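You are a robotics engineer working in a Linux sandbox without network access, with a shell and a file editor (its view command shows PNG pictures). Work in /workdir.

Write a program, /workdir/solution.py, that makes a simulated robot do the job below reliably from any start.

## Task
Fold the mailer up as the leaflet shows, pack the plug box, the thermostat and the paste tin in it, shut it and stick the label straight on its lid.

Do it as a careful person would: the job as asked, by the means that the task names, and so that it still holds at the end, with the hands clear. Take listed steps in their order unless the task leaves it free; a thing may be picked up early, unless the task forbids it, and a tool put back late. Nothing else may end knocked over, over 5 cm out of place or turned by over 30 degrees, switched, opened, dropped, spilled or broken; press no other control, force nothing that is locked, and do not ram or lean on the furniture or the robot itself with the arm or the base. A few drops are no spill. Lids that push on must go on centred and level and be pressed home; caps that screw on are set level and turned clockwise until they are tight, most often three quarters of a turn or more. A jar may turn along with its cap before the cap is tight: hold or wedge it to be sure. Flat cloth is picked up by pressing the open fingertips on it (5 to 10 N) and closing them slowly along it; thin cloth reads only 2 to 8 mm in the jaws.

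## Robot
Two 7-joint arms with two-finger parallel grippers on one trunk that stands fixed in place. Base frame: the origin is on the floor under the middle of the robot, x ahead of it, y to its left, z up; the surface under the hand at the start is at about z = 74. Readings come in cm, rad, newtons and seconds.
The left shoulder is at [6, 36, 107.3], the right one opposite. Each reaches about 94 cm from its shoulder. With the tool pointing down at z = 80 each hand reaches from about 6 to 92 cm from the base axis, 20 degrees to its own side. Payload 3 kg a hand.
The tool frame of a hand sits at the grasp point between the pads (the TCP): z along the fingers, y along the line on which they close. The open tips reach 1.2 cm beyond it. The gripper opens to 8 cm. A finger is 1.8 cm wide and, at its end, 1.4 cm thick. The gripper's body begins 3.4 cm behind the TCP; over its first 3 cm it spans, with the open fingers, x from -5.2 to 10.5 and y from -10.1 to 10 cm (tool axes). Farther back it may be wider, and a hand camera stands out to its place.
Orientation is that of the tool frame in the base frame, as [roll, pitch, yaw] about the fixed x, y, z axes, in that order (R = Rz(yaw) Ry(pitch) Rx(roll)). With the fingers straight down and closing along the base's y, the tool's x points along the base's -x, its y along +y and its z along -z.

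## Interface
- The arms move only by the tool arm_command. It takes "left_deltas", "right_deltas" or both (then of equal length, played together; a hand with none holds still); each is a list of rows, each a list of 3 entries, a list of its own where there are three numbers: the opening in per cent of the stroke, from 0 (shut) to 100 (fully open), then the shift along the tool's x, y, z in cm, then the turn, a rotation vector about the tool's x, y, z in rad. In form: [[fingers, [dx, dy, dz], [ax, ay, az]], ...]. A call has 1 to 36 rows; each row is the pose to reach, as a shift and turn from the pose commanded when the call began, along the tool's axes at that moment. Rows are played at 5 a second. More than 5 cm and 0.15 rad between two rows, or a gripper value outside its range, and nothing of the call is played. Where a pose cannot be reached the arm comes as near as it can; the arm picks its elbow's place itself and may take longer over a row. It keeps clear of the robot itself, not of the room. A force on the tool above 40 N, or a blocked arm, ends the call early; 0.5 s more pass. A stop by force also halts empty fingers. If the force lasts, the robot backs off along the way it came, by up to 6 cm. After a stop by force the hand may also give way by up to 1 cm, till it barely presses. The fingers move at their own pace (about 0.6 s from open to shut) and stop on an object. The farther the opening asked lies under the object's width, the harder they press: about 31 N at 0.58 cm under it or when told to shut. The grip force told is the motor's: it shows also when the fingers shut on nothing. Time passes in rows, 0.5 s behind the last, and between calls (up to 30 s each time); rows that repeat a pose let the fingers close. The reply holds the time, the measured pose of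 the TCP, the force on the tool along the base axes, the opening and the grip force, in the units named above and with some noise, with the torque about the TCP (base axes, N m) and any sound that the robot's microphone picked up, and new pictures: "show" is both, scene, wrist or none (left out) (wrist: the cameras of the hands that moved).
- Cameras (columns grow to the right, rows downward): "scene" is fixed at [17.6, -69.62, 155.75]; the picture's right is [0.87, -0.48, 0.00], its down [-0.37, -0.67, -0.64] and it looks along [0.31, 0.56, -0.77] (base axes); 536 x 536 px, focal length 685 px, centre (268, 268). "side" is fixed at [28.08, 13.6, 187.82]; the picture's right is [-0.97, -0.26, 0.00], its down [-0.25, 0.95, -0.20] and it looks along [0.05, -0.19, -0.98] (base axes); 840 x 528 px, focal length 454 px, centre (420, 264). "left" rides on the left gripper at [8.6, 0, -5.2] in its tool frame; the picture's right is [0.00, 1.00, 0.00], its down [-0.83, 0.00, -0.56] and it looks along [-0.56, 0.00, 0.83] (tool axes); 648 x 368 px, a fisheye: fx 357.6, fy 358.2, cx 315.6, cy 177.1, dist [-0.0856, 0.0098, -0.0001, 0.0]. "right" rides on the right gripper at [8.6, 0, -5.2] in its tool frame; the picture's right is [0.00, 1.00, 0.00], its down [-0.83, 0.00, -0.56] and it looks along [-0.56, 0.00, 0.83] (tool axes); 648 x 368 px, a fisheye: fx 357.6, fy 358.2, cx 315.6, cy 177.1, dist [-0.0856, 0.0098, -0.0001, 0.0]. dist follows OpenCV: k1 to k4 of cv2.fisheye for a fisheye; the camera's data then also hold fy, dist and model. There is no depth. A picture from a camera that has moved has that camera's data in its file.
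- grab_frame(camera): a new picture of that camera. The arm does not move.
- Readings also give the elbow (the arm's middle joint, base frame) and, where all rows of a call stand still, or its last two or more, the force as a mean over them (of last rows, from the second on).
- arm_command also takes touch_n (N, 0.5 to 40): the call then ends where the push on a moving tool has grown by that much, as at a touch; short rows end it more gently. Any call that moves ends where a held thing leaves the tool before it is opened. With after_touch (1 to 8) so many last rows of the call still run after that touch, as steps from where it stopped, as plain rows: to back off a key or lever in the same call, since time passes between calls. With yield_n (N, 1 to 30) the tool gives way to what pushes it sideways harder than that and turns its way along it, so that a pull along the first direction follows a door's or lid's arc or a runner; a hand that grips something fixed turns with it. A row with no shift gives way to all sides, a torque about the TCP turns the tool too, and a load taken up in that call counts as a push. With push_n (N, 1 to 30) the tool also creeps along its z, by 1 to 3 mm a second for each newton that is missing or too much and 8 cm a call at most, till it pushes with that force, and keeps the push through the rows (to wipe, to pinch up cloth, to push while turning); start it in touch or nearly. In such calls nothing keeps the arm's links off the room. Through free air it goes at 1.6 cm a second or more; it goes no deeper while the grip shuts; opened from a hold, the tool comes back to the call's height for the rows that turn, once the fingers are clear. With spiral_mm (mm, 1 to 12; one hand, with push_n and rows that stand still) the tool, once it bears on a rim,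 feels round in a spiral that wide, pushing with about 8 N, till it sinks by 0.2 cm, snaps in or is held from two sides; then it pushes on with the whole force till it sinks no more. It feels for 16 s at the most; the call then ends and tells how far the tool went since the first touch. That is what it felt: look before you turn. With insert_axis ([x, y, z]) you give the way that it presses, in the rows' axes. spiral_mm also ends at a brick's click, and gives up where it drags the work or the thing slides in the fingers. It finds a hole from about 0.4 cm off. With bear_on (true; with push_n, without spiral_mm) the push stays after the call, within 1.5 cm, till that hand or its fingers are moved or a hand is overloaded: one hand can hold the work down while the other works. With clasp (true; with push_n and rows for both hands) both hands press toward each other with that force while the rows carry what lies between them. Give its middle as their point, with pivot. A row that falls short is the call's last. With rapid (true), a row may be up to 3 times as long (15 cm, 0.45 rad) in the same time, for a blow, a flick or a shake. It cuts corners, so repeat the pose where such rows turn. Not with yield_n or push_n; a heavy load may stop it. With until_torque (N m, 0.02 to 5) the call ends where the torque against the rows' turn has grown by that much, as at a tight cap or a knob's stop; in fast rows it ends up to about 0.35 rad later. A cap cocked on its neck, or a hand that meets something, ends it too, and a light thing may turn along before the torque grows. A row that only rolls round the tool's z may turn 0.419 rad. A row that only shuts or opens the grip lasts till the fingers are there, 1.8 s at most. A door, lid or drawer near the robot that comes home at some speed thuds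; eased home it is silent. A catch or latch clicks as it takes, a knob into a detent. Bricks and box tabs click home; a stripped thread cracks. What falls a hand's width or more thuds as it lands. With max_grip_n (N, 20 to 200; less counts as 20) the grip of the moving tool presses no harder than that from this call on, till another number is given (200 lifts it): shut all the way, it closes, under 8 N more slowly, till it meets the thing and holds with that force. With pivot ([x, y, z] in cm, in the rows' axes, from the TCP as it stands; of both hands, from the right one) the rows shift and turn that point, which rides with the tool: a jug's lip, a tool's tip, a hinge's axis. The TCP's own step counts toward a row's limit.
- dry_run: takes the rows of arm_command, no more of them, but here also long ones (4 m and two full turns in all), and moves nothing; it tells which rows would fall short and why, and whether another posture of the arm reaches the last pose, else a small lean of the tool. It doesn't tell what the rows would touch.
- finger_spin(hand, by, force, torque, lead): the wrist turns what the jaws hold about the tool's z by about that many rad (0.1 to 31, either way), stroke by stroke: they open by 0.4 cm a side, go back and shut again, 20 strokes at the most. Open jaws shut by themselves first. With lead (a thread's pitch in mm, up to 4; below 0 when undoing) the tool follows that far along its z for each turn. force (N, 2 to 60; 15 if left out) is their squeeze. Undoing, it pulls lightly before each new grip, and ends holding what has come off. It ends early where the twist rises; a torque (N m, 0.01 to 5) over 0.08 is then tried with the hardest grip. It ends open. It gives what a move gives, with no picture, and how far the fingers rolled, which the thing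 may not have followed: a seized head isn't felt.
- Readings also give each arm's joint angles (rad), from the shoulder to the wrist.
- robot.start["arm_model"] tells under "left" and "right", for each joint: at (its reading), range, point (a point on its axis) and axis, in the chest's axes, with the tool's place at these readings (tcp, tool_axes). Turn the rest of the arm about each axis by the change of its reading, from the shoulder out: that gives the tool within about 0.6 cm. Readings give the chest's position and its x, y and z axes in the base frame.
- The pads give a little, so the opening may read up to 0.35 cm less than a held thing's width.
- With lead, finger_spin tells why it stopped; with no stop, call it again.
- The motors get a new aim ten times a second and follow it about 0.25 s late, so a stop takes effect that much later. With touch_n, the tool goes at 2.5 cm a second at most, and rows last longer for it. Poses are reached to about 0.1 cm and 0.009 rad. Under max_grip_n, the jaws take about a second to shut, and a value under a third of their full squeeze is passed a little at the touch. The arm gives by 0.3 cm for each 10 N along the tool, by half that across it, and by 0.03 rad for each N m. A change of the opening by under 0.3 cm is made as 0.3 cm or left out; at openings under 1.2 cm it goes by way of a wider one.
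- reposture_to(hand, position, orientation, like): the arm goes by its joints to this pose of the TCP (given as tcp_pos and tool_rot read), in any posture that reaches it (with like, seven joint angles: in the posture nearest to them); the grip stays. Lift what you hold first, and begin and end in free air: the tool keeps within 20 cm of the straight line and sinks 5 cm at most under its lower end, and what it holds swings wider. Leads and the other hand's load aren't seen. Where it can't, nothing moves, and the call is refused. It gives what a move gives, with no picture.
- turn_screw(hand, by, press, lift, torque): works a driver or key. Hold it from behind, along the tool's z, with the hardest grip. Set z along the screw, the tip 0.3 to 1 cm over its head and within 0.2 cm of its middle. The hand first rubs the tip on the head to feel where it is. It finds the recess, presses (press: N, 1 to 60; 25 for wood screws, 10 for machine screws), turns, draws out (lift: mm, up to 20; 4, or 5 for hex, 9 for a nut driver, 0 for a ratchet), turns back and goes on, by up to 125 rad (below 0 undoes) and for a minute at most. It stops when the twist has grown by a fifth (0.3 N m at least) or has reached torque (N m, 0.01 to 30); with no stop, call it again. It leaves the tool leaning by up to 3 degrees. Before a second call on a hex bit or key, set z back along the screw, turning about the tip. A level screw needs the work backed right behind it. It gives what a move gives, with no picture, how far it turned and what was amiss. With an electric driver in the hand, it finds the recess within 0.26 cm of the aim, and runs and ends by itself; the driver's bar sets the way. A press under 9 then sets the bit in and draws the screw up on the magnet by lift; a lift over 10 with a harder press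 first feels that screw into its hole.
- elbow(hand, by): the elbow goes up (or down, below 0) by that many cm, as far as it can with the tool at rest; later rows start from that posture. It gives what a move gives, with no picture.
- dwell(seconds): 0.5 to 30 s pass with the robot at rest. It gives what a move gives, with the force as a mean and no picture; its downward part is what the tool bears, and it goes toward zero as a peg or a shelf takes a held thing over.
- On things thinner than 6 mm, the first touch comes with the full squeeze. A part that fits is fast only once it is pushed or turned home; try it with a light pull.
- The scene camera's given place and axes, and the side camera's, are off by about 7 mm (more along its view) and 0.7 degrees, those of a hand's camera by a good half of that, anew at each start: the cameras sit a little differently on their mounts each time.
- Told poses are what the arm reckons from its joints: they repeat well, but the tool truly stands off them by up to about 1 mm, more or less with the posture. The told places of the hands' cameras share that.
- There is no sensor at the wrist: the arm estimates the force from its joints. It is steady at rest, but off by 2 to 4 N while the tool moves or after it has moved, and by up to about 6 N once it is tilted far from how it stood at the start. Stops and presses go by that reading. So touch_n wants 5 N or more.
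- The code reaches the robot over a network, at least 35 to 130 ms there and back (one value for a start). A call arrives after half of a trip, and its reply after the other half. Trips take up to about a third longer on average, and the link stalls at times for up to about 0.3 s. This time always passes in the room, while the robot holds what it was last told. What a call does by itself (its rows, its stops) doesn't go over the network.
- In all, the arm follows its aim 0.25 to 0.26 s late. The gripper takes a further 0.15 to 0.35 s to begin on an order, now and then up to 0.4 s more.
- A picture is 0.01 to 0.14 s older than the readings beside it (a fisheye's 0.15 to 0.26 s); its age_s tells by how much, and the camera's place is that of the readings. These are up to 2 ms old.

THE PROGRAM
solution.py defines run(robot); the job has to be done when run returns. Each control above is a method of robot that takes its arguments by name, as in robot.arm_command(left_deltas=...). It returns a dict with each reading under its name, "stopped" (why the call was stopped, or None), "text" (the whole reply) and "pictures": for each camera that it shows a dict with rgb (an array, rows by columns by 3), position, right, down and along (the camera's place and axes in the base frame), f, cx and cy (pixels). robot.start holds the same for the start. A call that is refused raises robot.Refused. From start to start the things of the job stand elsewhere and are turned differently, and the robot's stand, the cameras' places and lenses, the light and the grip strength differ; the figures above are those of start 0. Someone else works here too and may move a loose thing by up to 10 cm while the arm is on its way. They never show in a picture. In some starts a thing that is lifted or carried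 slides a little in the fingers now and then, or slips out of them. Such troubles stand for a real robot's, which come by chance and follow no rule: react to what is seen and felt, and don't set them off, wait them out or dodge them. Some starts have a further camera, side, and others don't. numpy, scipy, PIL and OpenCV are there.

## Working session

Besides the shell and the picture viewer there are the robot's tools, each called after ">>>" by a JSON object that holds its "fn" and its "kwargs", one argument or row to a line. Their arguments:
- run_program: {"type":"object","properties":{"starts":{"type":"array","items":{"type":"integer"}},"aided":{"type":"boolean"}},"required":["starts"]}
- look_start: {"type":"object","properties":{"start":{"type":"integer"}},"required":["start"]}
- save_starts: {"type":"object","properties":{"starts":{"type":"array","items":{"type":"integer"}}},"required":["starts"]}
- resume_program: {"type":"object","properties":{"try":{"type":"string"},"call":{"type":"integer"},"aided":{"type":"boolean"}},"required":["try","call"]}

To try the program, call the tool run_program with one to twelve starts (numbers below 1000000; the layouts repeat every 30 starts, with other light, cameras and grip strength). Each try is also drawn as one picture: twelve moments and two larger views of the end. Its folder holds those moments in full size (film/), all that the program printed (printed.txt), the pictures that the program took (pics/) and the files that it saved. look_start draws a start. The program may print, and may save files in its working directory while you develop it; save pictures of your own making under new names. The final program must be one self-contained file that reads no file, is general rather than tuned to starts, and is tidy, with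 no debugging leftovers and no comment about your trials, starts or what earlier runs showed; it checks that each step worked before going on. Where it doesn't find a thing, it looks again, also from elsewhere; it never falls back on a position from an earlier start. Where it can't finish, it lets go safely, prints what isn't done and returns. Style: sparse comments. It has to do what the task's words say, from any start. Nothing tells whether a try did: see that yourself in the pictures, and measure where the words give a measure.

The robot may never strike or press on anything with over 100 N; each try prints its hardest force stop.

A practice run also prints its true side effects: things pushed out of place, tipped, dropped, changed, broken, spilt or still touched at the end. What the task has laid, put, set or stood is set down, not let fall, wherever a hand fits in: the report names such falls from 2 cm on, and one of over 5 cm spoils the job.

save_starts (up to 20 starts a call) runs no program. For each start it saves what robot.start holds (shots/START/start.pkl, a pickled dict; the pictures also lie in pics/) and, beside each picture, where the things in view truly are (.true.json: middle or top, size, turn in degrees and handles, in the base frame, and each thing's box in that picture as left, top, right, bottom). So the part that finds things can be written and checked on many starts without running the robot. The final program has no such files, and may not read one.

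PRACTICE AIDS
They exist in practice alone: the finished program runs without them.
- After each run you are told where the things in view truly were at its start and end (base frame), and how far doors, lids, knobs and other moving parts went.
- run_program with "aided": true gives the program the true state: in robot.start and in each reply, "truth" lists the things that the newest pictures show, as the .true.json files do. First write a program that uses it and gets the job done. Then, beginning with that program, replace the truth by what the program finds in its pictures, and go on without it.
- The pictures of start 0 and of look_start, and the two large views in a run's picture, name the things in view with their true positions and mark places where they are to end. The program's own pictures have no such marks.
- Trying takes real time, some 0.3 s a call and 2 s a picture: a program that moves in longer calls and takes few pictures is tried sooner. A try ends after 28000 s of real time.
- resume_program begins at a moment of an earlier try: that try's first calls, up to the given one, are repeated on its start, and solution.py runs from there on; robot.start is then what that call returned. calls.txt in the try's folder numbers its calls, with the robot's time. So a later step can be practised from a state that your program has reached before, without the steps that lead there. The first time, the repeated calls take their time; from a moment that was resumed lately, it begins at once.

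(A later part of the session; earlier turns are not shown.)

```bash
cd /workdir; cat src/e_job.py
```

```text
# ---------------------------------------------------------------- the job

class Job:
    """`box` and `folds` are the mailer as last known; `holder` is the hand that pinches its front wall, at `grasp`."""

    def __init__(self, robot):
        self.rig = Rig(robot, self.obstacles)
        self.cameras = {hand: Camera() for hand in HANDS}
        self.box, self.folds, self.items = np.eye(4), {}, {}
        self.holder = self.grasp = self.near = self.left = self.label = None

    def obstacles(self):
        points = [apply(self.box @ F, FACES[name][::37]) for name, F in panel_frames(self.folds).items()]
        if self.label is not None:
            points.append(apply(self.label, box_points(FEEDER, 2)))
        return np.vstack(points)

    def placed(self, hand, way):
        """A way given for the mailer's right side, on this hand's side of it in the base frame."""
        return [(self.box @ mirrored(T, SIDE[hand]), opening) for T, opening in way]

    def outward(self, hand, distance):
        return shift(distance * SIDE[hand] * self.box[:3, 0])

    # ------------------------------------------------------------ looking

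    def view(self, hand):
        rig = self.rig
        rig.wait(0.5)
        blocks = []
        for h in HANDS:
            boxes = hand_boxes(12.5 * rig.width(h)) + vec(-0.25, 0.25)[:, None]
            blocks += [apply(rig.pose(h), box_points([b], 99)) for b in (boxes[:7] if h == hand else boxes)]
        return View(rig.picture(hand), self.cameras[hand], blocks + rig.solids(OTHER[hand]))

    def look(self, hand, target, azimuth, tilt, distance, height=100):
        """A view of the target; the azimuth is counted from ahead toward the hand's own side."""
        for aim in ((azimuth, tilt), ((azimuth + 180) / 2, tilt + 10), (180, 34)):
            pose = viewpoint(target, -SIDE[hand] * aim[0], aim[1], distance)
            if self.rig.reaches(hand, [pose], height):
                break
        self.rig.travel(hand, [pose], height)
        return self.view(hand)

    def survey(self):
        """Finds the table's edges and the things, and learns from several views of the blank how the cameras sit."""
        wide = {h: self.look(h, vec(55, y, TABLE), 180, 15, 52) for h, y in (('left', 34), ('right', -20))}
        for view in wide.values():
            learn_table_colour(view)
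        views = list(wide.values())
        for _ in range(3):
            target = np.clip(apply(spot_blank(views), MIDDLE), (50, -2, 0), (60, 10, TABLE))
            views = []
            for hand in HANDS:
                self.rig.rest(OTHER[hand])
                views += [self.look(hand, target, *aim) for aim in ((50, 20, 38), (130, 25, 46), (215, 15, 42))]
            self.rig.rest('right')
            self.box, share = calibrate(views, spot_blank(views))
            if share > 0.7:
                break
        else:
            raise Failed('the flat blank was not found')
        self.near, self.left = table_edges(list(wide.values()))
        self.label = self.search('label', 'right', vec(55, -25), wide['right']) @ shift(0, 0, FEEDER_TOP)
        self.items = {name: self.search(name, 'left', vec(55, 34), wide['left']) for name in ITEMS}

    def search(self, name, hand, around, view=None):
        """Looks for a thing all over the table, from one place after another."""
        low, high, views = vec(self.near, -50), vec(self.near + 52, self.left), []
        stands = [np.clip(around, (48, -30), (62, 40))] + [vec(x, -SIDE[hand] * y) for x, y in ((50, 40), (62, 25), (52, 5))]
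        for stand in stands:
            views.append(view or self.look(hand, vec(*stand, TABLE), 180, 15, 46, 104))
            score, pose = spot(name, views[-1], low, high)
            if score > 0.3:
                return pose
            view = None
        for view in views if name in self.items else ():
            pose = self.fallen(name, view, low, high)
            if pose is not None:
                return pose
        raise Failed(f'the {name} was not found')

    def fallen(self, name, view, low, high):
        """The pose of an item that lies any way up in this part of the table, or None."""
        known = [apply(self.label, box_points(FEEDER[:1] + vec(-1, 1)[:, None], 99))]
        known += mailer_solids(self.box, self.folds) if self.folds else []
        for other, place in self.items.items():
            if other != name:
                known += [slab(disc(r + 0.8) + (x, y, 0), TABLE, TABLE + 4) for x, y, r in footprint(other, place)]
        return spot_fallen(view, np.maximum(low, (self.near + 1.5, -50)),
                           np.minimum(high, (self.near + FREE_DEPTH, self.left - 1.5)), known)

    def locate_blank(self, views):
        box = spot_blank(views)
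        x, _, share = fit(views, [view.card() for view in views], lambda x: mailer_solids(on_table(*x), {}),
                          np.r_[box[:2, 3], yaw_of(box)], (3, 3, 10))
        if share > 0.6:
            self.box = on_table(*x)
        return share > 0.6

    def find_blank(self):
        """Finds the flat blank from where the hands stand, or else from higher up."""
        if self.locate_blank([self.view(h) for h in HANDS]):
            return
        views = []
        for hand in HANDS:
            self.rig.rest(OTHER[hand])
            views.append(self.look(hand, vec(52, -8 * SIDE[hand], TABLE), 130, 25, 48))
        self.rig.rest('right')
        if not self.locate_blank(views):
            raise Failed('the flat blank was not found')

    def locate(self, hand, azimuth=90, tilt=34, across=3):
        """Finds the mailer as it stands now with this hand's camera, and returns the view."""
        for aim in ((azimuth, tilt, 42), (azimuth + 30, 20, 50)):
            view = self.look(hand, apply(self.box, (across * SIDE[hand], 3, 3)), *aim, 104)
            share, box = track(view, self.box, self.folds)
            if share < 0.7:
                share, box = max((share, box), track(view, spot_mailer(view, self.box, self.folds), self.folds), key=lambda s: s[0])
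            if share > 0.45:
                break
        else:
            raise Failed('the mailer was not found')
        self.box = box
        if self.holder:
            _, y, z = apply(inv(box), self.rig.pose(self.holder)[:3, 3]) - PANELS['front'][1]
            self.folds['front'] = np.degrees(np.arctan2(z, -y))
            self.grasp = inv(box @ front_at(self.folds['front'])) @ self.rig.pose(self.holder)
        return view

    def fold(self, step, hand, name, least, *aim):
        """Does a step until the panel is seen to stay folded at least that far."""
        for _ in range(3):
            step(hand)
            if fold_seen(self.locate(hand, *aim), self.box, self.folds, name) > least:
                return
        raise Failed(f'the {name} does not stay folded')

    # ------------------------------------------------------------ handling the items

    def item_gap(self, name, place):
        """The room that is left between an item at this place, with the fingers beside it, and the other items."""
        gaps = [99]
        for other, T in self.items.items():
            if other != name:
                for A, B in ((footprint(name, place, True), footprint(other, T)),
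                             (footprint(name, place), footprint(other, T, other not in ROUND))):
                    gaps.append((np.linalg.norm(A[:, None, :2] - B[:, :2], axis=2) - A[:, 2:] - B[:, 2]).min())
        return min(gaps)

    def hover(self, name, grasp):
        """Takes the open left hand over an item, wherever that now is. Returns its frame, and whether it stands upright."""
        def room(frame):
            around = box_distance(apply(inv(frame @ grasp), self.obstacles()), HAND_BOXES).min() + 0.5
            return min(1, self.item_gap(name, frame), around)

        for _ in range(6):
            item = self.items[name]
            frame = max((item @ turn(EZ, a) for a in ((0, -30, 30, -60, 60, -90) if name in ROUND else (0,))), key=room)
            self.rig.travel('left', [back_off(frame @ grasp, 11), frame @ grasp], 92, 100)
            view, low, high = self.view('left'), item[:2, 3] - 13, item[:2, 3] + 13
            score, seen = spot(name, view, low, high)
            if score < 0.45:
                seen = self.fallen(name, view, low, high)
            if seen is None:
                self.items[name] = self.search(name, 'left', item[:2, 3])
                continue
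            self.items[name] = seen = on_table(*seen[:2, 3], -90) if name in ROUND else seen
            if np.linalg.norm((seen - item)[:2, 3]) < 1.5 and abs(wrap(yaw_of(seen) - yaw_of(item))) < 20:
                return seen @ inv(item) @ frame, score >= 0.45
            self.tell('item %s moved %s score %.2f' % (name, (seen - item)[:2, 3], score))
        raise Failed(f'the {name} was not found')

    def pick(self, name, lean=0):
        """Takes an item in the left hand and returns the tool's pose in the item's frame."""
        rig, item = self.rig, ITEMS[name]
        for _ in range(5):
            grasp = tool(vec(0, 0, item.height), vec(0, sin(lean), -cos(lean)), -EY)
            frame, upright = self.hover(name, grasp)
            grasp[2, 3] = item.height if upright else 2.3
            G = frame @ grasp
            rig.go('left', [back_off(G, 5)])
            if not rig.touch('left', [G], 0.5, 12):
                rig.grip('left', 0, max_grip_n=200)
                if abs(rig.width('left') - item.width) < 0.3 or not upright and rig.width('left') > 1.2:
                    return grasp
                rig.grip('left', 100)
            self.tell('missed %s upright %s' % (name, upright))
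            rig.go('left', [back_off(G, 7)])
        raise Failed(f'could not take the {name}')

    def carry(self, name, grasp, places):
        """Takes the held item over these places on the table, no higher than the other items call for."""
        way = [self.rig.aim['left']] + [place @ grasp for place in places]
        free = all(self.item_gap(name, T @ inv(grasp)) > 0 for T in dense(way[0], way[1:], 2, 15))
        self.rig.go('left', [shift(0, 0, 1.6 if free else 5.6) @ T for T in way])

    def set_down(self, name, grasp, place):
        P = place @ shift(0, 0, 0.1) @ grasp
        self.rig.touch('left', [P], 0.3, 10)
        self.rig.grip('left', 100)
        self.rig.go('left', [back_off(P, 8)])
        self.items[name] = place

    def slipped(self, name):
        """Gets out of the way of an item that has left the fingers, and lets it come to rest."""
        rig = self.rig
        self.items[name] = on_table(*rig.aim['left'][:2, 3], -90)
        rig.go('left', [raised(rig.aim['left'], TABLE + 14)])
        rig.wait(4)

    def park(self, name, place):
        grasp = self.pick(name)
        try:
            self.carry(name, grasp, [place])
            self.set_down(name, grasp, place)
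        except Slipped:
            self.slipped(name)
            self.items[name] = self.search(name, 'left', self.items[name][:2, 3])

    def pack(self, name):
        """Brings an item round the open lid and over the left wall, and sets it down inside."""
        rig, place = self.rig, ITEMS[name].place
        grasp = self.pick(name, ITEMS[name].lean)
        x, y, _ = apply(inv(self.box), rig.aim['left'][:3, 3])
        gate = self.box @ shift(-27, place[1] - 3, 0)
        over = [self.box @ shift(*p, 8.4) @ grasp for p in ((-16, place[1] - 3), place[:2] - (2, 3), place[:2])]
        P = self.box @ shift(place - grasp[2, 3] * EZ) @ grasp
        try:
            self.carry(name, grasp, [self.box @ shift(-27, y, 0)] * int(x > -27 and y > 3) + [gate])
            rig.go('left', over)
            if rig.touch('left', [P], 0.5, 10) and rig.aim['left'][2, 3] > P[2, 3] + 1.5:
                self.tell('blocked')
                rig.go('left', over[::-1] + [gate @ shift(0, 0, 2) @ grasp])
                return self.set_down(name, grasp, gate)
            rig.grip('left', min(100, 12.5 * (rig.width('left') + 0.6)))
            rig.go('left', over[:0:-1], step=1.5)
        except Slipped:
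            self.slipped(name)

    def holds(self, view, name):
        score, pose = spot(name, view, self.box[:2, 3] - 7, self.box[:2, 3] + 7)
        return score > 0.22 and (np.abs(apply(inv(self.box), pose[:3, 3])[:2]) < (7.5, 5)).all()

    # ------------------------------------------------------------ laying the blank out

    def make_room(self, swept):
        """Sets aside the items that are in the way of these points."""
        swept = cKDTree(swept[swept[:, 2] < TABLE + 5.5, :2])
        spots = [on_table(x, y, -90) for x in np.arange(self.near + 7, 83) for y in np.arange(self.left - 5, 25, -1)
                 if np.hypot(x - 6, y - 36) < 76]

        def clear(name, place):
            circles = footprint(name, place)
            return (swept.query(circles[:, :2])[0] - circles[:, 2]).min()

        for _ in range(9):
            due = [name for name in ITEMS if clear(name, self.items[name]) < 1.5]
            if self.item_gap('plug box', self.items['plug box']) < 0.3:
                due = sorted(ROUND, key=lambda name: np.linalg.norm((self.items[name] - self.items['plug box'])[:2, 3]))
            if not due:
                return self.rig.rest('left')
            name, here = due[0], self.items[due[0]][:2, 3]
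            for place in sorted(spots, key=lambda T: np.linalg.norm(T[:2, 3] - here) - 1.2 * T[1, 3]):
                if clear(name, place) > 2.5 and self.item_gap(name, place) > 1:
                    self.park(name, place)
                    break
            else:
                break
        raise Failed('could not clear the work place')

    def blank_off(self, place):
        miss = blank_place(self.box) - place
        return max(np.hypot(*miss[:2]), abs(wrap(miss[2])) / 4)

    def drag(self, last):
        """Slides the flat blank to a place under the fingertips of both hands; tells whether all went as planned."""
        rig, first = self.rig, blank_place(self.box)
        first[2] = last[2] + wrap(first[2] - last[2])
        way = [blank_at(*p) for p in [first, *blank_way(first, last, 0.45, 1.2)]]
        up = {h: shift(0, -5 * SIDE[h], 24) for h in HANDS}
        for holds in drag_holds(first, last, self.label):
            ways = {h: [B @ holds[h] for B in way] for h in HANDS}
            leads = {h: [up[h] @ ways[h][0]] + ways[h][::4] for h in HANDS}
            if all(rig.reaches(h, leads[h], 86) for h in HANDS):
                break
        else:
            raise Failed('the blank is out of reach')
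        for hand in sorted(HANDS, key=lambda h: SIDE[h] * (leads[h][0] - rig.aim[h])[1, 3]):
            rig.travel(hand, leads[hand], 86, 0, spread=True)
        if self.locate_blank([self.view(h) for h in HANDS]) and self.blank_off(first) > 1.5:
            self.tell('blank moved')
            return False
        for z, step in ((5, 4), (0.7, 2), (-0.05, 0.1)):
            rig.play({h: rig.rows(h, [shift(0, 0, z) @ ways[h][0]], step) for h in HANDS})
< truncated lines 298-477 >
..., step=0.6)
        rig.go(hand, way, step=1)
        return way

    def fold_back_ear(self, hand):
        way = self.scoop_up(hand, map(ear_scoop, span(23, 140, 6)), 7)
        self.rig.wait(5)
        self.rig.go(hand, way[:-14:-1])
        self.rig.go(hand, [shift(0, 0, 5) @ self.rig.aim[hand]])
        self.folds[hand + ' back ear'] = 81

    def lift_side(self, hand):
        """Creases a side flap so that it stands off the table and can be taken up later."""
        way = self.scoop_up(hand, map(side_scoop, span(9.5, 65, 5)), 4.5)
        self.rig.go(hand, way[:1:-1])
        self.rig.go(hand, [self.outward(hand, 2) @ self.rig.aim[hand]])
        self.folds[hand + ' outer'] = 22

    def raise_back(self, hand):
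        """Pulls the back wall up by its ear, which turns between the pads."""
        way = self.take_panel(hand, [back_ear_pinch(a) for a in span(0, 90, 3)], 35, 22)
        self.rig.go(hand, way[:21])
        level = [shift(0, 0, way[20][0][2, 3] - T[2, 3]) @ T for T, _ in way[20:]]
        self.rig.push(hand, level + level[-1:] * 8, 20, -EZ, bear_on=True)
        self.folds['back'] = 88

    def roll_side(self, hand):
        """Raises a side flap and curls it over the ears."""
        rig = self.rig
        lift = self.placed(hand, [side_scoop(a, -1) for a in span(9.5, 88, 5)])
        roll = self.placed(hand, through(curl, CURL, 6))
        outside, before = self.outward(hand, 2.5) @ lift[0][0], self.outward(hand, 3) @ roll[0][0]
        aside = self.outward(hand, 14) @ shift(0, 0, 3) @ lift[-1][0]
        later = [before] + [T for T, _ in roll + self.placed(hand, [astride_side(8.8, 3.95, 0, -7), astride_side(8.9, 3, 0)])]
        rig.travel(hand, [shift(0, 0, 8) @ outside, outside] + [T for T, _ in lift] + [aside] + later, 96, 100)
        rig.go(hand, [outside] + lift, step=1)
        rig.wait(3)
        rig.go(hand, [(aside, 0)], step=2)
        rig.prepare(hand, later)
        rig.go(hand, [before])
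        rig.go(hand, roll, step=1)
        self.note('curled', [hand + ' outer', hand + ' top', hand + ' inner', 'front', 'back'])
        self.latch_side(hand)
        self.folds.update({f'{hand} {part}': 90 for part in ('outer', 'top', 'inner', 'front ear', 'back ear')}, front=89, back=89)

    def latch_side(self, hand):
        """Squeezes and rocks the double wall till its tabs slip into their slots, and presses them home with the palm."""
        rig = self.rig

        def astride(*key):
            return self.placed(hand, [astride_side(*key)])

        rig.heard = ''
        for _ in range(4):
            rig.go(hand, astride(8.7, 3.95, 28), step=0.2)
            rig.grip(hand, 0, max_grip_n=200)
            for _ in range(3):
                rig.go(hand, astride(8.8, 3.95, 0, 6) + astride(8.8, 3.95, 0, -7), angle=1.5)
                if rig.width(hand) < 1.15:
                    break
            rig.grip(hand, 20)
            rig.go(hand, astride(8.9, 3.55, 20), step=0.1, angle=2)
            rig.grip(hand, 0)
            rig.grip(hand, 20)
            rig.go(hand, astride(8.95, 2.7, 20) * 3, step=0.06)
            self.note('pressed', [hand + ' outer', hand + ' top', hand + ' inner'])
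            if 'click' in rig.heard:
                return rig.go(hand, astride(8.95, 9, 35), step=1)
        raise Failed(f'the {hand} wall did not click home')

    def fold_wing(self, hand):
        rig, roll = self.rig, [wing_pinch(a) for a in span(0, 100, 6)]
        self.hold_box(OTHER[hand], 9, -11, 4)
        self.locate(hand)
        way = self.take_panel(hand, roll + [wing_push(a) for a in span(100, 154, 4)], 45, 20, 103)
        roll, push = way[:len(roll)], way[len(roll):]
        rig.go(hand, roll)
        rig.go(hand, push, step=0.5)
        self.note('over', ['lid', hand + ' wing'])
        rig.wait(10)
        rig.go(hand, push[::-1] + [self.outward(hand, 1.8) @ push[0][0]], step=1)
        rig.go(hand, [back_off(rig.aim[hand], 5)])
        self.folds[hand + ' wing'] = 88
        rig.rest(hand)
        self.unhand(OTHER[hand])

    def fold_tuck(self, hand):
        """Creases the tuck flap, but leaves it spring enough to hold the lid shut."""
        rig, bend = self.rig, through(tuck_pinch, [(0, 0), (-24, 40)])
        self.hold_box(OTHER[hand], 9, -11, 4)
        self.locate(hand)
        way = self.take_panel(hand, bend + through(tuck_press, [(-8, 28), (-20, 65), (-28, 100), (-32, 122)]), 60, 20, 104)
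        bend, press = way[:len(bend)], way[len(bend):]
        rig.go(hand, bend)
        rig.wait(2)
        rig.grip(hand, 100)
        rig.go(hand, [shift(0, 0, 1.5) @ press[0][0]] + press, step=0.5)
        self.note('over', ['lid', 'tuck'])
        rig.go(hand, press[:6:-1] + [shift(-3 * self.box[:3, 1] + 3 * EZ) @ press[7][0]], step=0.7)
        rig.go(hand, [shift(0, 0, 7) @ rig.aim[hand]])
        self.folds.update(tuck=66, lid=-12)
        rig.rest(hand)
        self.unhand(OTHER[hand])

    def tuck_in(self, hand):
        """Lowers the lid, squeezes the tuck flap under it past the front wall's edge, and pushes it down."""
        rig, lid = self.rig, self.folds['lid']
        self.hold_rim(OTHER[hand])
        self.locate(hand)
        lower = through(lid_back, [(min(lid - 8, 36), 2.3), (38, 2.3), (45, 5)], 8)
        enter = through(lid_front, TUCK_IN)
        sink = [with_pad(tool(vec(0, 0, 0), -EZ, EX), EY, 0, vec(2.5, 1, z), 100) for z in (8, 7)]
        lower, enter, sink = (self.placed(hand, way) for way in (lower, enter, sink))
        rig.travel(hand, [back_off(lower[0][0], 5)] + [T for T, _ in lower + enter + sink], 103, 100)
        if rig.touch(hand, lower, 0.6, 16):
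            raise Failed('a wing is in the way of the lid')
        self.note('45', ['lid', 'tuck', 'back'])
        rig.go(hand, enter[:6], step=0.3, angle=2, max_grip_n=200)
        self.note('49', ['lid', 'tuck', 'back'])
        rig.go(hand, enter[5:11], step=0.3, angle=2)
        self.note('55', ['lid', 'tuck', 'back'])
        rig.go(hand, enter[10:16], step=0.3, angle=2)
        self.note('61', ['lid', 'tuck', 'back'])
        rig.go(hand, enter[15:], step=0.3, angle=2)
        self.note('71', ['lid', 'tuck', 'back'])
        rig.go(hand, sink, step=0.2)
        self.note('down', ['lid', 'tuck'])
        rig.go(hand, [shift(0, 0, 8) @ rig.aim[hand]], step=1)
        self.folds.update({'lid': 90, 'tuck': 90, 'left wing': 90, 'right wing': 90})
        self.unhand(OTHER[hand])

    def press_lid(self, hand):
        """Holds the lid down till its crease has set."""
        way = self.placed(hand, [(tool(vec(0, -3.5, z), -EZ, EX), 0) for z in (13, 8.2)])
        self.rig.travel(hand, [T for T, _ in way], 88, 0)
        self.rig.go(hand, way, step=0.3)
        self.rig.bear(hand, 12)
        self.rig.wait(15)
        self.note('pressed', ['lid', 'tuck'])
        self.rig.relax(hand)
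        self.folds['lid'] = 90

    def see_lid(self, hand):
        view = self.locate(hand, 90, 48, -5)
        self.folds['lid'] = fold_seen(view, self.box, self.folds, 'lid')
        self.tell('lid seen %d' % self.folds['lid'])
        return view

    # ------------------------------------------------------------ the label

    def find_label(self):
        for _ in range(4):
            view, here = self.look('right', self.label[:3, 3], 150, 20, 24), self.label[:2, 3]
            score, seen = spot('label', view, here - 13, here + 13)
            self.label = (seen if score > 0.6 else self.search('label', 'right', here)) @ shift(0, 0, FEEDER_TOP)
            if score > 0.6 and np.linalg.norm(self.label[:2, 3] - here) < 4:
                return self.rig.rest('right', 58)
        raise Failed('the label was not found')

    def reach_label(self):
        """Takes a hand to the label, in a grip that lets its arm go on to the lid. Returns the hand and its ways."""
        choices = []
        for grip, hand in product(LABEL_GRIPS, HANDS[::-1]):
            ways = label_ways(hand, self.label, self.box @ LABEL_PLACE, *grip)
            poses = [T for way in ways for T, _ in way]
            choices.append((self.rig.route(hand, poses, 95, True)[0] + 0.2 * len(choices), hand, ways, poses))
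            if min(cost for cost, *_ in choices) < 0.5 + 0.2 * len(choices):
                break
        for _, hand, ways, poses in sorted(choices, key=lambda choice: choice[0]):
            self.tell('grips %s %s' % (hand, np.array([choice[0] for choice in choices])))
            with suppress(Failed):
                self.rig.travel(hand, poses, 95, ways.under[0][1], spread=True)
                return hand, ways
            self.rig.rest(hand, 58 if hand == 'right' else 42)
        raise Failed('the label is out of reach')

    def take_label(self):
        """Bends up the tab that juts out of the feeder, pinches it and peels the label off."""
        rig = self.rig
        for _ in range(3):
            self.find_label()
            hand, ways = self.reach_label()
            rig.go(hand, ways.under, step=0.5)
            rig.go(hand, ways.scoop, step=0.2)
            rig.grip(hand, 0, max_grip_n=20)
            rig.grip(hand, 0, max_grip_n=200)
            self.tell('hard', self.label)
            if rig.width(hand) < 0.3:
                rig.go(hand, ways.peel, step=0.5)
                return hand, ways
            rig.go(hand, (ways.under + ways.scoop)[::-1], step=0.3)
            rig.rest(hand)
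        raise Failed('could not take the label')

    def lay_label(self, hand, ways):
        """Lands the label's far end, rolls the rest down, and lets go while the other hand pins it."""
        rig, other, L = self.rig, OTHER[hand], self.box @ LABEL_PLACE
        rig.go(hand, ways.lay[:1], step=2.5)
        rig.wait(1.5)
        self.tell('above', L)
        rig.go(hand, ways.lay[1:], step=0.3)
        self.tell('landed', L)
        d = vec(cos(150), sin(150), 0)
        pin = L @ mirrored(tool(vec(-2.6, 3.9, 0), -d * sin(35) - EZ * cos(35), d, at=(0.9, 0, TIP)), SIDE[hand])
        aside = self.outward(other, 12) @ shift(0, 0, 8) @ pin
        rig.travel(other, [aside, shift(0, 0, 1) @ pin], 92, 0)
        rig.go(other, [shift(0, 0, 1) @ pin], step=1.5)
        rig.go(other, [shift(0, 0, -0.3) @ pin], step=0.1)
        self.tell('pinned', L)
        rig.grip(hand, 25)
        rig.go(hand, ways.leave[:-1], step=0.3)
        self.tell('free', L)
        rig.go(other, [shift(0, 0, 2) @ pin, aside], step=1.5)
        rig.rest(other)
        rig.go(hand, ways.leave[-1:])
        rig.rest(hand)

    def press_label(self, L):
        rig = self.rig
        spots = [L @ tool(vec(x, y * LABEL_PART, 0), -EZ, EX, at=(0, 0, TIP)) for y in (0, -1, 1) for x in (0, -2.4, 2.4)]
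        rig.travel('right', [shift(0, 0, 3) @ spots[0]] + spots, 90, 0)
        for T in spots:
            rig.go('right', [shift(0, 0, 1) @ T], step=1.5)
            rig.go('right', [shift(0, 0, z) @ T for z in (-0.3, -0.3, -0.3, -0.3, 0.2, 0.6, 1)], step=0.2)
        self.tell('pressed', self.box @ LABEL_PLACE)
        rig.go('right', [shift(0, 0, 6) @ rig.aim['right']])

    def label_on_lid(self):
        """The label's pose in the mailer's frame, or None."""
        score, pose = spot('stuck label', self.locate('right'), self.box[:2, 3] - 5, self.box[:2, 3] + 5)
        pose = inv(self.box) @ pose
        self.tell('stuck %.2f %s %.1f' % (score, pose[:2, 3], wrap(yaw_of(pose), 180)))
        return shift(*pose[:2, 3], WALL + CARD) @ turn(EZ, wrap(yaw_of(pose), 180)) if score > 0.5 else None

    # ------------------------------------------------------------ the steps of the job

    def fold_up(self):
        for _ in range(3):
            place = self.lay_out()
            self.take_front('right')
            if self.holder:
                break
            self.find_blank()
        else:
            raise Failed('could not take up the front wall')
        self.slide(place)
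        self.locate('left')
        self.set_front()
        for hand in HANDS:
            if self.holder == hand:
                self.change_hands()
            self.locate(hand)
            self.fold(self.fold_front_ear, hand, hand + ' front ear', 50)
            self.fold(self.fold_back_ear, hand, hand + ' back ear', 55)
            self.fold(self.lift_side, hand, hand + ' outer', 10)
        self.raise_back('right')
        self.pin_walls('left')
        self.let_go('right')
        if fold_seen(self.locate('right'), self.box, self.folds, 'back') < 75:
            raise Failed('the back wall does not stand')
        self.roll_side('right')
        self.unhand('right')
        self.unhand('left')
        self.locate('right')
        self.hold_box('right')
        self.locate('left')
        self.roll_side('left')
        self.unhand('left')
        self.unhand('right')

    def fill(self):
        self.locate('left')
        for name in ITEMS:
            for _ in range(5):
                self.pack(name)
                if self.holds(self.locate('left'), name):
                    break
            else:
                raise Failed(f'the {name} is not in the mailer')
            del self.items[name]

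    def shut(self):
        self.fold(self.fold_wing, 'right', 'right wing', 55, 150)
        self.fold(self.fold_wing, 'left', 'left wing', 55, 150)
        self.fold(self.fold_tuck, 'left', 'tuck', 35)
        for _ in range(3):
            self.tuck_in('left')
            self.see_lid('left')
            if self.folds['lid'] > 64:
                break
        for _ in range(4 * (self.folds['lid'] > 64)):
            self.press_lid('left')
            self.see_lid('left')
            if self.folds['lid'] > 85:
                return self.rig.rest('left')
        raise Failed('the lid does not stay shut')

    def stick(self):
        for _ in range(3):
            self.lay_label(*self.take_label())
            label = self.label_on_lid()
            if label is not None:
                break
        else:
            raise Failed('the label is not on the lid')
        self.press_label(self.box @ label)
        self.see_lid('right')
        self.rig.rest('right')
        if abs(yaw_of(label)) > 5:
            raise Failed('the label is askew')
        if self.folds['lid'] <= 85:
            raise Failed('the lid has come up again')

    def withdraw(self):
        """Sets down an item that is still held, lets go of everything and takes the hands clear."""
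        rig = self.rig
        for hand in HANDS:
            with suppress(Failed, rig.robot.Refused):
                T = rig.aim[hand] = rig.pose(hand)
                if not rig.opening[hand] and rig.width(hand) > 1.5:
                    rig.touch(hand, [shift(0, 0, TABLE + 2 - T[2, 3]) @ T], 0.5, 10)
                rig.grip(hand, min(100, 12.5 * (rig.width(hand) + 1.5)))
                rig.go(hand, [back_off(rig.aim[hand], 6)], step=1.5, slack=6)
        for hand in HANDS:
            with suppress(Failed, rig.robot.Refused):
                rig.rest(hand)
```

```bash
cd /workdir; sed -n 295,480p src/e_job.py; cat src/f_run.py
```

```text
            return False
        for z, step in ((5, 4), (0.7, 2), (-0.05, 0.1)):
            rig.play({h: rig.rows(h, [shift(0, 0, z) @ ways[h][0]], step) for h in HANDS})
        rig.play({h: [(shift(0, 0, -0.05) @ T, 0) for T in ways[h]] for h in HANDS})
        rig.play({h: rig.rows(h, [shift(0, 0, 2) @ rig.aim[h], up[h] @ rig.aim[h]]) for h in HANDS})
        self.find_blank()
        self.note('dragged')
        return self.blank_off(last) < 4

    def lay_out(self):
        """Clears the work place and brings the blank there, its front wall jutting out over the table's edge."""
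        place = work_place(self.near, self.label)
        for _ in range(6):
            stops, swept = drag_plan(self.box, self.near, place[1, 3], self.label)
            self.make_room(np.vstack([swept, swept_beside(place, 'left'), apply(place, BLANK)]))
            if all(map(self.drag, stops)):
                overhang = self.near - apply(self.box, (7, -HALF_Y - WALL, 0))[0]
                if abs(overhang - OVERHANG) < 1.3 and abs(wrap(yaw_of(self.box) + 90)) < 8:
                    return place
        raise Failed('the blank would not slide to the edge')

    # ------------------------------------------------------------ holding the mailer

    def hold_down(self, hand, T):
        rig = self.rig
        rig.travel(hand, [shift(0, 0, 5) @ T, T], 90, 0, spread=True)
        rig.go(hand, [shift(0, 0, 0.6) @ T], step=1.5)
        rig.go(hand, [shift(0, 0, -0.15) @ T], step=0.08)
        rig.bear(hand, 20)

    def pinch_card(self, hand, force=200):
        """Shuts the fingers and tells whether one layer of card is between them."""
        self.rig.grip(hand, 0, max_grip_n=force)
        return 0.12 < self.rig.width(hand) < 0.5

    def let_go(self, hand):
        self.rig.grip(hand, max(30, self.rig.opening[hand]))
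        self.rig.go(hand, [back_off(self.rig.aim[hand], 6)], step=1.5)

    def unhand(self, hand):
        self.rig.relax(hand)
        self.rig.go(hand, [shift(0, 0, 4) @ self.rig.aim[hand]])
        self.rig.rest(hand)

    def take_panel(self, hand, way, opening, force, height=92):
        """Pinches a panel's edge at the first pose of a way, and returns the way in the base frame."""
        for _ in range(3):
            poses = self.placed(hand, way)
            G = poses[0][0]
            self.rig.travel(hand, [back_off(G, 5)] + [T for T, _ in poses], height, opening, spread=hand == self.holder)
            self.rig.go(hand, [G], step=1)
            if self.pinch_card(hand, force):
                return poses
            self.tell('pinch missed %.2f' % self.rig.width(hand))
            self.let_go(hand)
            holder, self.holder = self.holder, None if hand == self.holder else self.holder
            self.locate(hand)
            self.holder = holder
        raise Failed('could not pinch the card')

    def take_front(self, hand, angle=72):
        """Hooks the front wall's edge with the heel of the near pad, raises it between the open fingers and pinches it."""
        rig, G = self.rig, pinch(hand, 6.5, 0) @ shift(0, 0, 0.9)
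        P = self.box @ front_at(angle) @ G

        def hooking(a, lap, under=0):
            point = apply(self.box @ front_at(a), (G[0, 3], -HALF_Y - WALL + lap, -under))
            opening = np.interp(a, (30, angle), (100, 50))
            return tool(point, P[:3, 2], P[:3, 0], at=(0, opening / 25 * SIDE[hand], HEEL)), opening

        way = [hooking(0, -1.2, 0.3), hooking(0, 0.55, 0.3)]
        way += [hooking(a, np.interp(a, (0, 45, angle), (0.55, 0.65, 0.95))) for a in span(0, angle, 3)]
        rig.travel(hand, [back_off(way[0][0], 6)] + [T for T, _ in way], 88, 100, spread=True)
        self.hold_down(OTHER[hand], self.box @ mirrored(presser(2, 3, 60), -SIDE[hand]))
        rig.go(hand, way[:1], step=1)
        rig.go(hand, way[1:10], step=0.3)
        rig.go(hand, way[9:] + [(P, 8)], step=0.4)
        if self.pinch_card(hand):
            self.holder, self.grasp, self.folds['front'] = hand, G, angle
        else:
            self.let_go(hand)
        self.note('pinched')
        self.unhand(OTHER[hand])

    def front_pose(self, angle, box=None):
        return (self.box if box is None else box) @ front_at(angle) @ self.grasp

    def bend_front(self, angle):
        self.rig.go(self.holder, [self.front_pose(a) for a in span(self.folds['front'], angle, 4)])
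        self.folds['front'] = angle

    def slide(self, box):
        way = [shift(0, 0, 0.5) @ B for B in [self.box] + between(self.box, box, 1.5, 3)] + [box]
        self.rig.go(self.holder, [self.front_pose(self.folds['front'], B) for B in way])
        self.box = box

    def hold_front(self, hand):
        self.holder, self.grasp, self.folds['front'] = hand, pinch(hand), 82
        self.take_panel(hand, [(front_at(82) @ pinch('right'), 0)], 35, 200)

    def change_hands(self):
        old = self.holder
        self.bend_front(82)
        self.let_go(old)
        self.rig.rest(old)
        self.hold_front(OTHER[old])

    def pin_walls(self, hand):
        """Sinks astride the front wall: one finger keeps it upright, the palm's far end holds the back wall's ear down."""
        def astride(z):
            pad = vec(7.5, -HALF_Y - 0.25, z)
            return turn(EZ, -11, pad) @ turn(EX, -4, pad) @ tool(pad, -EZ, EX, at=(0, 1.2, 0)), 30

        self.rig.go(hand, self.placed(hand, [astride(6), astride(4.3)]), step=0.5)
        self.rig.bear(hand, 25)
        self.holder, self.folds['front'] = None, 87
        self.note('pinned', ['back', 'front'])

    def hold_box(self, hand, x=6.9, y=-5.7, pitch=0):
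        """Bears on a finished side wall with the palm, the fingers astride the front wall or ahead of it."""
        down = vec(0, -sin(pitch), -cos(pitch))
        way = self.placed(hand, [(tool(vec(x, y, z + 10 * sin(pitch)), down, EX), 30) for z in (9, 4.1)])
        self.rig.travel(hand, [T for T, _ in way], 90, 30, spread=True)
        self.rig.go(hand, way, step=0.8)
        self.rig.bear(hand, 25)

    def hold_rim(self, hand):
        """Bears on a side wall's outer edge with one fingertip, clear of the lid's way."""
        T = tool(vec(HALF_X + CARD / 2, -3, WALL + CARD), vec(-sin(25), 0, -cos(25)), EX, at=(-0.2, -4.7, TIP))
        way = self.placed(hand, [(shift(2, 0, 5) @ T, 100), (shift(0, 0, 0.5) @ T, 100), (shift(0, 0, -0.1) @ T, 100)])
        self.rig.travel(hand, [T for T, _ in way], 92, 100, spread=True)
        self.rig.go(hand, way[:2], step=1)
        self.rig.go(hand, way[2:], step=0.1)
        self.rig.bear(hand, 20)

    # ------------------------------------------------------------ folding; card springs back, so it is bent past its place

    def set_front(self):
        rig, hand, other = self.rig, self.holder, OTHER[self.holder]
        x = abs(self.grasp[0, 3])

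        def pushing(angle):
            point = apply(front_at(angle), (x, -HALF_Y - 5.3, 0))
            return tool(point, vec(-sin(10), 0, -cos(10)), EX, at=(0, 1.2, TIP)), 30

        self.bend_front(90)
        self.hold_down(other, self.box @ mirrored(presser(8.6, 3.5, 60), SIDE[other]))
        rig.go(hand, self.placed(hand, [pushing(90)]), step=0.2)
        rig.go(hand, self.placed(hand, map(pushing, span(90, 147, 3))))
        rig.wait(8)
        rig.go(hand, self.placed(hand, map(pushing, span(147, 72, 6))))
        self.grasp, self.folds['front'] = pinch(hand), 84
        rig.go(hand, [(self.front_pose(84), 20)], step=0.3)
        held = self.pinch_card(hand)
        rig.rest(other)
        if not held:
            self.let_go(hand)
            self.hold_front(hand)

    def fold_front_ear(self, hand):
        rig, way = self.rig, []
        self.bend_front(90)
        for angle in span(-12, 143, 6):
            R = leaning(-10, np.interp(angle, (-12, 139), (20, 28)), np.interp(angle, (-12, 139), (-100, -90)))
            way.append((against(R, 'right front ear', (13.4, -10.3), {'front': 90, 'right front ear': angle}), 0))
        way = self.placed(hand, way)
        rig.travel(hand, [shift(0, 0, 7) @ way[0][0]] + [T for T, _ in way], 92, 0)
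        rig.go(hand, way, step=1)
        rig.wait(5)
        rig.go(hand, way[:-14:-1])
        rig.go(hand, [shift(0, 0, 7) @ rig.aim[hand]])
        self.folds[hand + ' front ear'] = 81

    def scoop_up(self, hand, way, height):
        """Lifts the mailer's front, gets a finger under the edge at which the way begins, and goes along the way."""
        rig, way = self.rig, self.placed(hand, way)
        outside = self.outward(hand, 3) @ way[0][0]
        rig.travel(hand, [shift(0, 0, 6) @ outside, outside] + [T for T, _ in way], 92, 100)
        down = rig.aim[self.holder]
        rig.go(self.holder, [shift(0, 0, height) @ self.front_pose(84)], step=1)
        rig.go(hand, [outside], step=1.5)
        rig.go(hand, way[:1], step=0.6)
        rig.go(self.holder, [down], step=0.6)
        rig.go(hand, way, step=1)
        return way



def run(robot):
    job = Job(robot)
    steps = [('finding the things', job.survey), ('folding the mailer', job.fold_up), ('packing it', job.fill),
             ('shutting it', job.shut), ('labelling it', job.stick)]
    for k, (_, step) in enumerate(steps):
        try:
            step()
        except Exception as trouble:
            job.withdraw()
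            print(f'Stopped ({trouble}). Not done: {", ".join(name for name, _ in steps[k:])}.')
            return
    print('The mailer is folded, packed, shut and labelled.')
```

```bash
cd /workdir; cat src/b_rig.py
```

```text
# ---------------------------------------------------------------- moving

class Stopped(Failed):
    pass


class Slipped(Stopped):
    pass


class Short(Stopped):
    pass


def upright(T):
    """The nearest pose with the fingers straight down."""
    axis = np.cross(T[:3, 2], -EZ)
    if np.linalg.norm(axis) < 1e-4:
        return T.copy()
    return turn(axis, np.degrees(np.arccos(np.clip(-T[2, 2], -1, 1))), T[:3, 3]) @ T


def raised(T, z):
    return shift(0, 0, max(0, z - T[2, 3])) @ T


def back_off(T, d):
    return T @ shift(0, 0, -d)


def aloft(hand, x, aside=42):
    return tool(vec(x, -aside * SIDE[hand], TABLE + 35), -EZ, -EX)


def arm_gap(A, B, T):
    """The room from one arm to the other and its hand at T, but for that between the last links, which no posture changes."""
    gaps = np.linalg.norm(A[:, None, :3] - B[:, :3], axis=2) - A[:, 3:] - B[:, 3]
    to_hand = box_distance(apply(inv(T), A[:-4, :3]), HAND_BOXES) - A[:-4, 3]
    return min(gaps[:-4].min(), gaps[:, :-4].min(), to_hand.min())


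def leads(first, last, height):
    """Ways from one pose to another by which the hand rises over that height and turns there upright."""
    for long, top, (cut, rise) in product((False, True), (height, height + 7, height + 14), ((0, 8), (0.25, 8), (0, 0))):
        A, B = upright(raised(first, top)), upright(raised(last, top))
        swing = wrap(yaw_of(B) - yaw_of(A))
        swing -= 360 * np.sign(swing) * long
        over = [shift(t * (B[:3, 3] - A[:3, 3])) @ turn(EZ, t * swing, A[:3, 3]) @ A for t in span(cut, 1 - cut, 0.25)]
        ends = [raised(T, min(top, T[2, 3] + rise, TABLE + 18 if cut else top)) for T in (first, last)]
        yield ends[:1] + over + ends[1:] + [last]


CLEAR = TABLE + 28
SWINGS = 0, 2, -2, 4, -4, 7, -7, 10, -10
SEEDS = [(0, 0, 0, 2.1, twist, 1, roll) for twist, roll in ((0, 0), (0, -2), (2.2, -2), (2.2, 1), (-2.2, -2), (-2.2, 1))]


class Rig:
    """The robot with absolute poses (4 x 4, base frame) for rows. `obstacles` gives points to keep clear of."""

    def __init__(self, robot, obstacles):
        self.robot, self.reply, self.obstacles = robot, robot.start, obstacles
        self.arms = {h: Arm(robot.start, h) for h in HANDS}
        self.aim = {h: self.pose(h) for h in HANDS}
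        self.strained, self.bearing, self.heard = set(), {}, ''
        self.opening = {h: 100.0 if self.width(h) > 7.5 else 12.5 * self.width(h) for h in HANDS}

    def pose(self, hand):
        T = shift(self.reply[hand + '_tcp_pos'])
        T[:3, :3] = Rotation.from_euler('xyz', self.reply[hand + '_tool_rot']).as_matrix()
        return T

    def joints(self, hand):
        return np.array(self.reply[hand + '_joint angles'])

    def width(self, hand):
        return self.reply[hand + '_grip_width']

    def force(self, hand):
        return np.array(self.reply[hand + '_wrist_force'])

    def solids(self, hand, margin=0):
        return [ball[:3] + (ball[3] + margin) * BALL for ball in self.arms[hand].balls(self.joints(hand))]

    def picture(self, camera):
        return self.robot.grab_frame(camera=camera)['pictures'][camera]

    def wait(self, seconds):
        self.reply = self.robot.dwell(seconds=seconds)

    def play(self, rows, retries=3, slack=0.4, **options):
        """Plays rows (pose, opening) of one hand or both. It goes on after a mere jolt, or rows short by less than `slack`."""
        count = max(map(len, rows.values()))
        rows = {h: r + r[-1:] * (count - len(r)) for h, r in rows.items()}
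        self.bearing = {h: force for h, force in self.bearing.items() if h not in rows}
        if 'push_n' in options:
            self.strained |= set(rows)
        done = 0
        while done < count:
            local = {h: [(inv(self.aim[h]) @ T, g) for T, g in r[done:done + 36]] for h, r in rows.items()}
            n = min(next((i for i, (D, _) in enumerate(r) if i and np.trace(D) < 1.8), len(r)) for r in local.values())
            deltas = {h + '_deltas': [[float(g), D[:3, 3].tolist(), rotvec(D).tolist()] for D, g in r[:n]]
                      for h, r in local.items()}
            self.reply = self.robot.arm_command(**deltas, **options)
            self.heard += ''.join(re.findall('heard:.*', self.reply['text']))
            short = re.search(r'\(row (\d+): [^()]*short by ([\d.]+) cm', self.reply['text'])
            stop = self.reply['stopped'] or ('a pose was out of reach' if short else '')
            row = re.search(r'row (\d+) \((\w+) hand\)', stop)
            done += min(n, int((row or short)[1])) if row or short else n
            for h, r in rows.items():
                self.aim[h], self.opening[h] = r[max(0, done - 1)]
            for h in HANDS:
                eased = np.linalg.norm((self.aim[h] - self.pose(h))[:3, 3]) > 0.3 + 0.04 * np.linalg.norm(self.force(h))
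                if self.reply['stopped'] or h in rows and (stop or eased or 'push_n' in options):
                    self.aim[h] = self.pose(h)
            if row and 'held thing left' in stop:
                self.wait(1)
                if self.width(row[2]) < 0.015:
                    raise Slipped(stop)
            if retries and row and ('its limit' in stop or 'held thing left' in stop):
                for h, force in self.bearing.items():
                    self.bear(h, force)
                rest = {h: self.rows(h, r[max(0, done - 1):], 0.6) for h, r in rows.items()}
                return self.play(rest, retries - 1, slack, **options)
            if self.reply['stopped']:
                raise Stopped(stop)
            if short and (float(short[2]) > slack or not retries):
                raise Short(stop)
            if short and done < count:
                rest = {h: self.rows(h, r[done:], 4.9, 8.4) for h, r in rows.items()}
                return self.play(rest, retries - (max(map(len, rest.values())) >= count), slack, **options)
        if options.get('bear_on'):
            self.bearing.update(dict.fromkeys(rows, options['push_n']))

    def rows(self, hand, way, step=4.0, angle=7.5):
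        """A way is a list of poses or of (pose, opening); the opening changes evenly toward each."""
        out = [(self.aim[hand], self.opening[hand])]
        for goal in way:
            T0, g0 = out[-1]
            T, g = goal if isinstance(goal, tuple) else (goal, g0)
            poses = between(T0, T, step, angle)
            out += [(P, g0 + (g - g0) * (k + 1) / len(poses)) for k, P in enumerate(poses)]
        return out[1:]

    def go(self, hand, way, step=4.0, angle=7.5, **options):
        self.play({hand: self.rows(hand, way, step, angle)}, **options)

    def touch(self, hand, way, step, force=5):
        """Goes along the way till the hand meets something, and tells whether it did."""
        try:
            self.go(hand, way, step, touch_n=force)
        except Stopped as stop:
            if 'changed by' not in str(stop):
                raise
            return True
        return False

    def push(self, hand, way, force, direction, step=4.0, **options):
        self.go(hand, way, step, push_n=force, insert_axis=(direction @ self.aim[hand][:3, :3]).tolist(), **options)

    def grip(self, hand, opening, **options):
        with suppress(Slipped):
            self.play({hand: [(self.aim[hand], opening)] * 3}, **options)

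    def bear(self, hand, force):
        """Presses straight down, and keeps pressing while the other hand works."""
        self.push(hand, [self.aim[hand]] * 10, force, -EZ, bear_on=True)

    def relax(self, hand):
        """Lifts a hand that has pressed: only in free air does its reading tell where the robot is aiming it."""
        if hand in self.strained:
            self.go(hand, [shift(0, 0, 3) @ self.aim[hand]], step=1)
            self.aim[hand] = self.pose(hand)
            self.strained.remove(hand)

    def lacking(self, hand, goal):
        """A measure of how much room the hand lacks at some poses on its way to the goal."""
        other = OTHER[hand]
        points = np.vstack([self.obstacles(), apply(self.aim[other], HAND[::3]), *self.solids(other, 0.8)[3:-4]])

        def room(poses):
            return min(box_distance(apply(inv(T), points), HAND_BOXES).min() for T in poses)

        enough = min(2, room([self.aim[hand], goal]) - 0.3)
        return lambda start, poses: max(0, enough - room(dense(start, poses, 3, 15)))

    def cost(self, hand, postures, spread):
        """How ill a course suits the arm. With `spread` its elbow is wanted well out, to leave room for the other."""
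        arm, other = self.arms[hand], self.arms[OTHER[hand]].balls(self.joints(OTHER[hand]))
        gap, q = min(arm_gap(arm.balls(q), other, self.aim[OTHER[hand]]) for q in postures[::-2]), postures[-1]
        off = max(0, abs(arm.swivel(q) - 27) / 15 - 1) if spread else max(0, -25 - arm.swivel(q)) / 15
        return max(0, 4 - gap) / 2 + max(0, abs(q[2]) - 1.1) + off + 4 * max(0, 0.2 - arm.margin(postures))

    def route(self, hand, way, height, spread=False):
        """The cost of getting to a way's first pose so that the arm can go on along it, and the stages of that.

        A stage is a list of poses to pass, and one of (pose, posture) to take by the joints after them."""
        arm, T0, q0 = self.arms[hand], self.aim[hand], self.joints(hand)
        best, stages, tried, lacking = np.inf, None, 0, self.lacking(hand, way[0])
        for lead in leads(T0, way[0], height):
            lack = lacking(T0, lead)
            if lack > best - 0.1:
                continue
            parts = [(lead[:2], (0, 4, -4, 8, -8)), (lead[2:-2], SWINGS), (lead[-2:] + way[1:], (0,))]
            for postures, swings in arm.courses(q0, T0, parts):
                cost, tried = lack + self.cost(hand, postures, spread), tried + 1
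                if cost < best - 0.05:
                    best, stages = cost, [(poses, [(poses[-1], q) for q in swung[::-3][::-1]])
                                          for poses, swung in zip((lead[:2], lead[2:-2], lead[-2:]), swings)]
                if best < lack + 0.01 * tried:
                    break
            if best < 0.01 * tried:
                break
        up, top = (raised(T, max(height + 8, CLEAR)) for T in (T0, way[0]))
        lack = 0.7 + lacking(T0, [up, top, way[0]])
        for seed in SEEDS if best > lack + 0.3 else ():
            for postures, (swung, _) in arm.courses(vec(*seed), top, [([top], SWINGS), (way, (0,))]):
                cost = lack + self.cost(hand, postures[len(swung):], spread)
                if cost < best - 0.05:
                    best, stages = cost, [([up], [(top, postures[len(swung)])]), ([top, way[0]], [])]
        return best, stages

    def reaches(self, hand, way, height):
        return self.route(hand, way, height)[1] is not None

    def take_route(self, hand, stages, opening):
        due = []
        for k, (poses, postures) in enumerate(stages):
            due += [T if opening is None or not k else (T, opening) for T in poses]
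            if postures or k == len(stages) - 1:
                self.go(hand, due, step=4.8, slack=3)
                due = []
            for T, q in postures:
                if T[2, 3] > CLEAR - 0.1 or np.abs(q - self.joints(hand)).max() < 1.2:
                    self.reposture(hand, T, q)

    def travel(self, hand, way, height, opening=None, spread=False):
        """Goes to the first pose of a way, in a posture that suits the rest of it."""
        self.relax(hand)
        for _ in range(3):
            cost, stages = self.route(hand, way, height, spread)
            if stages is None:
                break
            with suppress(Short):
                self.take_route(hand, stages, opening)
                if self.prepare(hand, way, spread) < cost + 0.8:
                    break
        if np.linalg.norm((self.aim[hand] - way[0])[:3, 3]) > 3:
            raise Failed(f'the {hand} arm cannot reach there')

    def prepare(self, hand, way, spread=False):
        """Swings the elbow, where the hand stands, if another posture suits the way better. Returns the way's cost."""
        best, choice = np.inf, []
        parts = [([self.aim[hand]], SWINGS), (way, (0,))]
        for postures, (swung, _) in self.arms[hand].courses(self.joints(hand), self.aim[hand], parts):
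            cost = self.cost(hand, postures, spread)
            if cost < best - 0.2:
                best, choice = cost, swung
            if best < 0.2:
                break
        for q in choice[::-2][::-1]:
            self.reposture(hand, self.aim[hand], q)
        return best

    def reposture(self, hand, T, q):
        try:
            self.reply = self.robot.reposture_to(hand=hand, position=T[:3, 3].tolist(), like=list(map(float, q)),
                                                 orientation=Rotation.from_matrix(T[:3, :3]).as_euler('xyz').tolist())
            self.aim[hand] = T
        except self.robot.Refused:
            pass

    def rest(self, hand, aside=42):
        """Takes a hand up and out of the other's way, and unwinds the arm if it has turned right round."""
        if abs(self.joints(hand)[2]) > 1.6 or abs(self.joints(hand)[4]) > 2.3:
            self.travel(hand, [aloft(hand, 57)], TABLE + 30)
            self.reposture(hand, aloft(hand, 57), SEEDS[0])
        self.travel(hand, [aloft(hand, 42, aside)], TABLE + 30)
```

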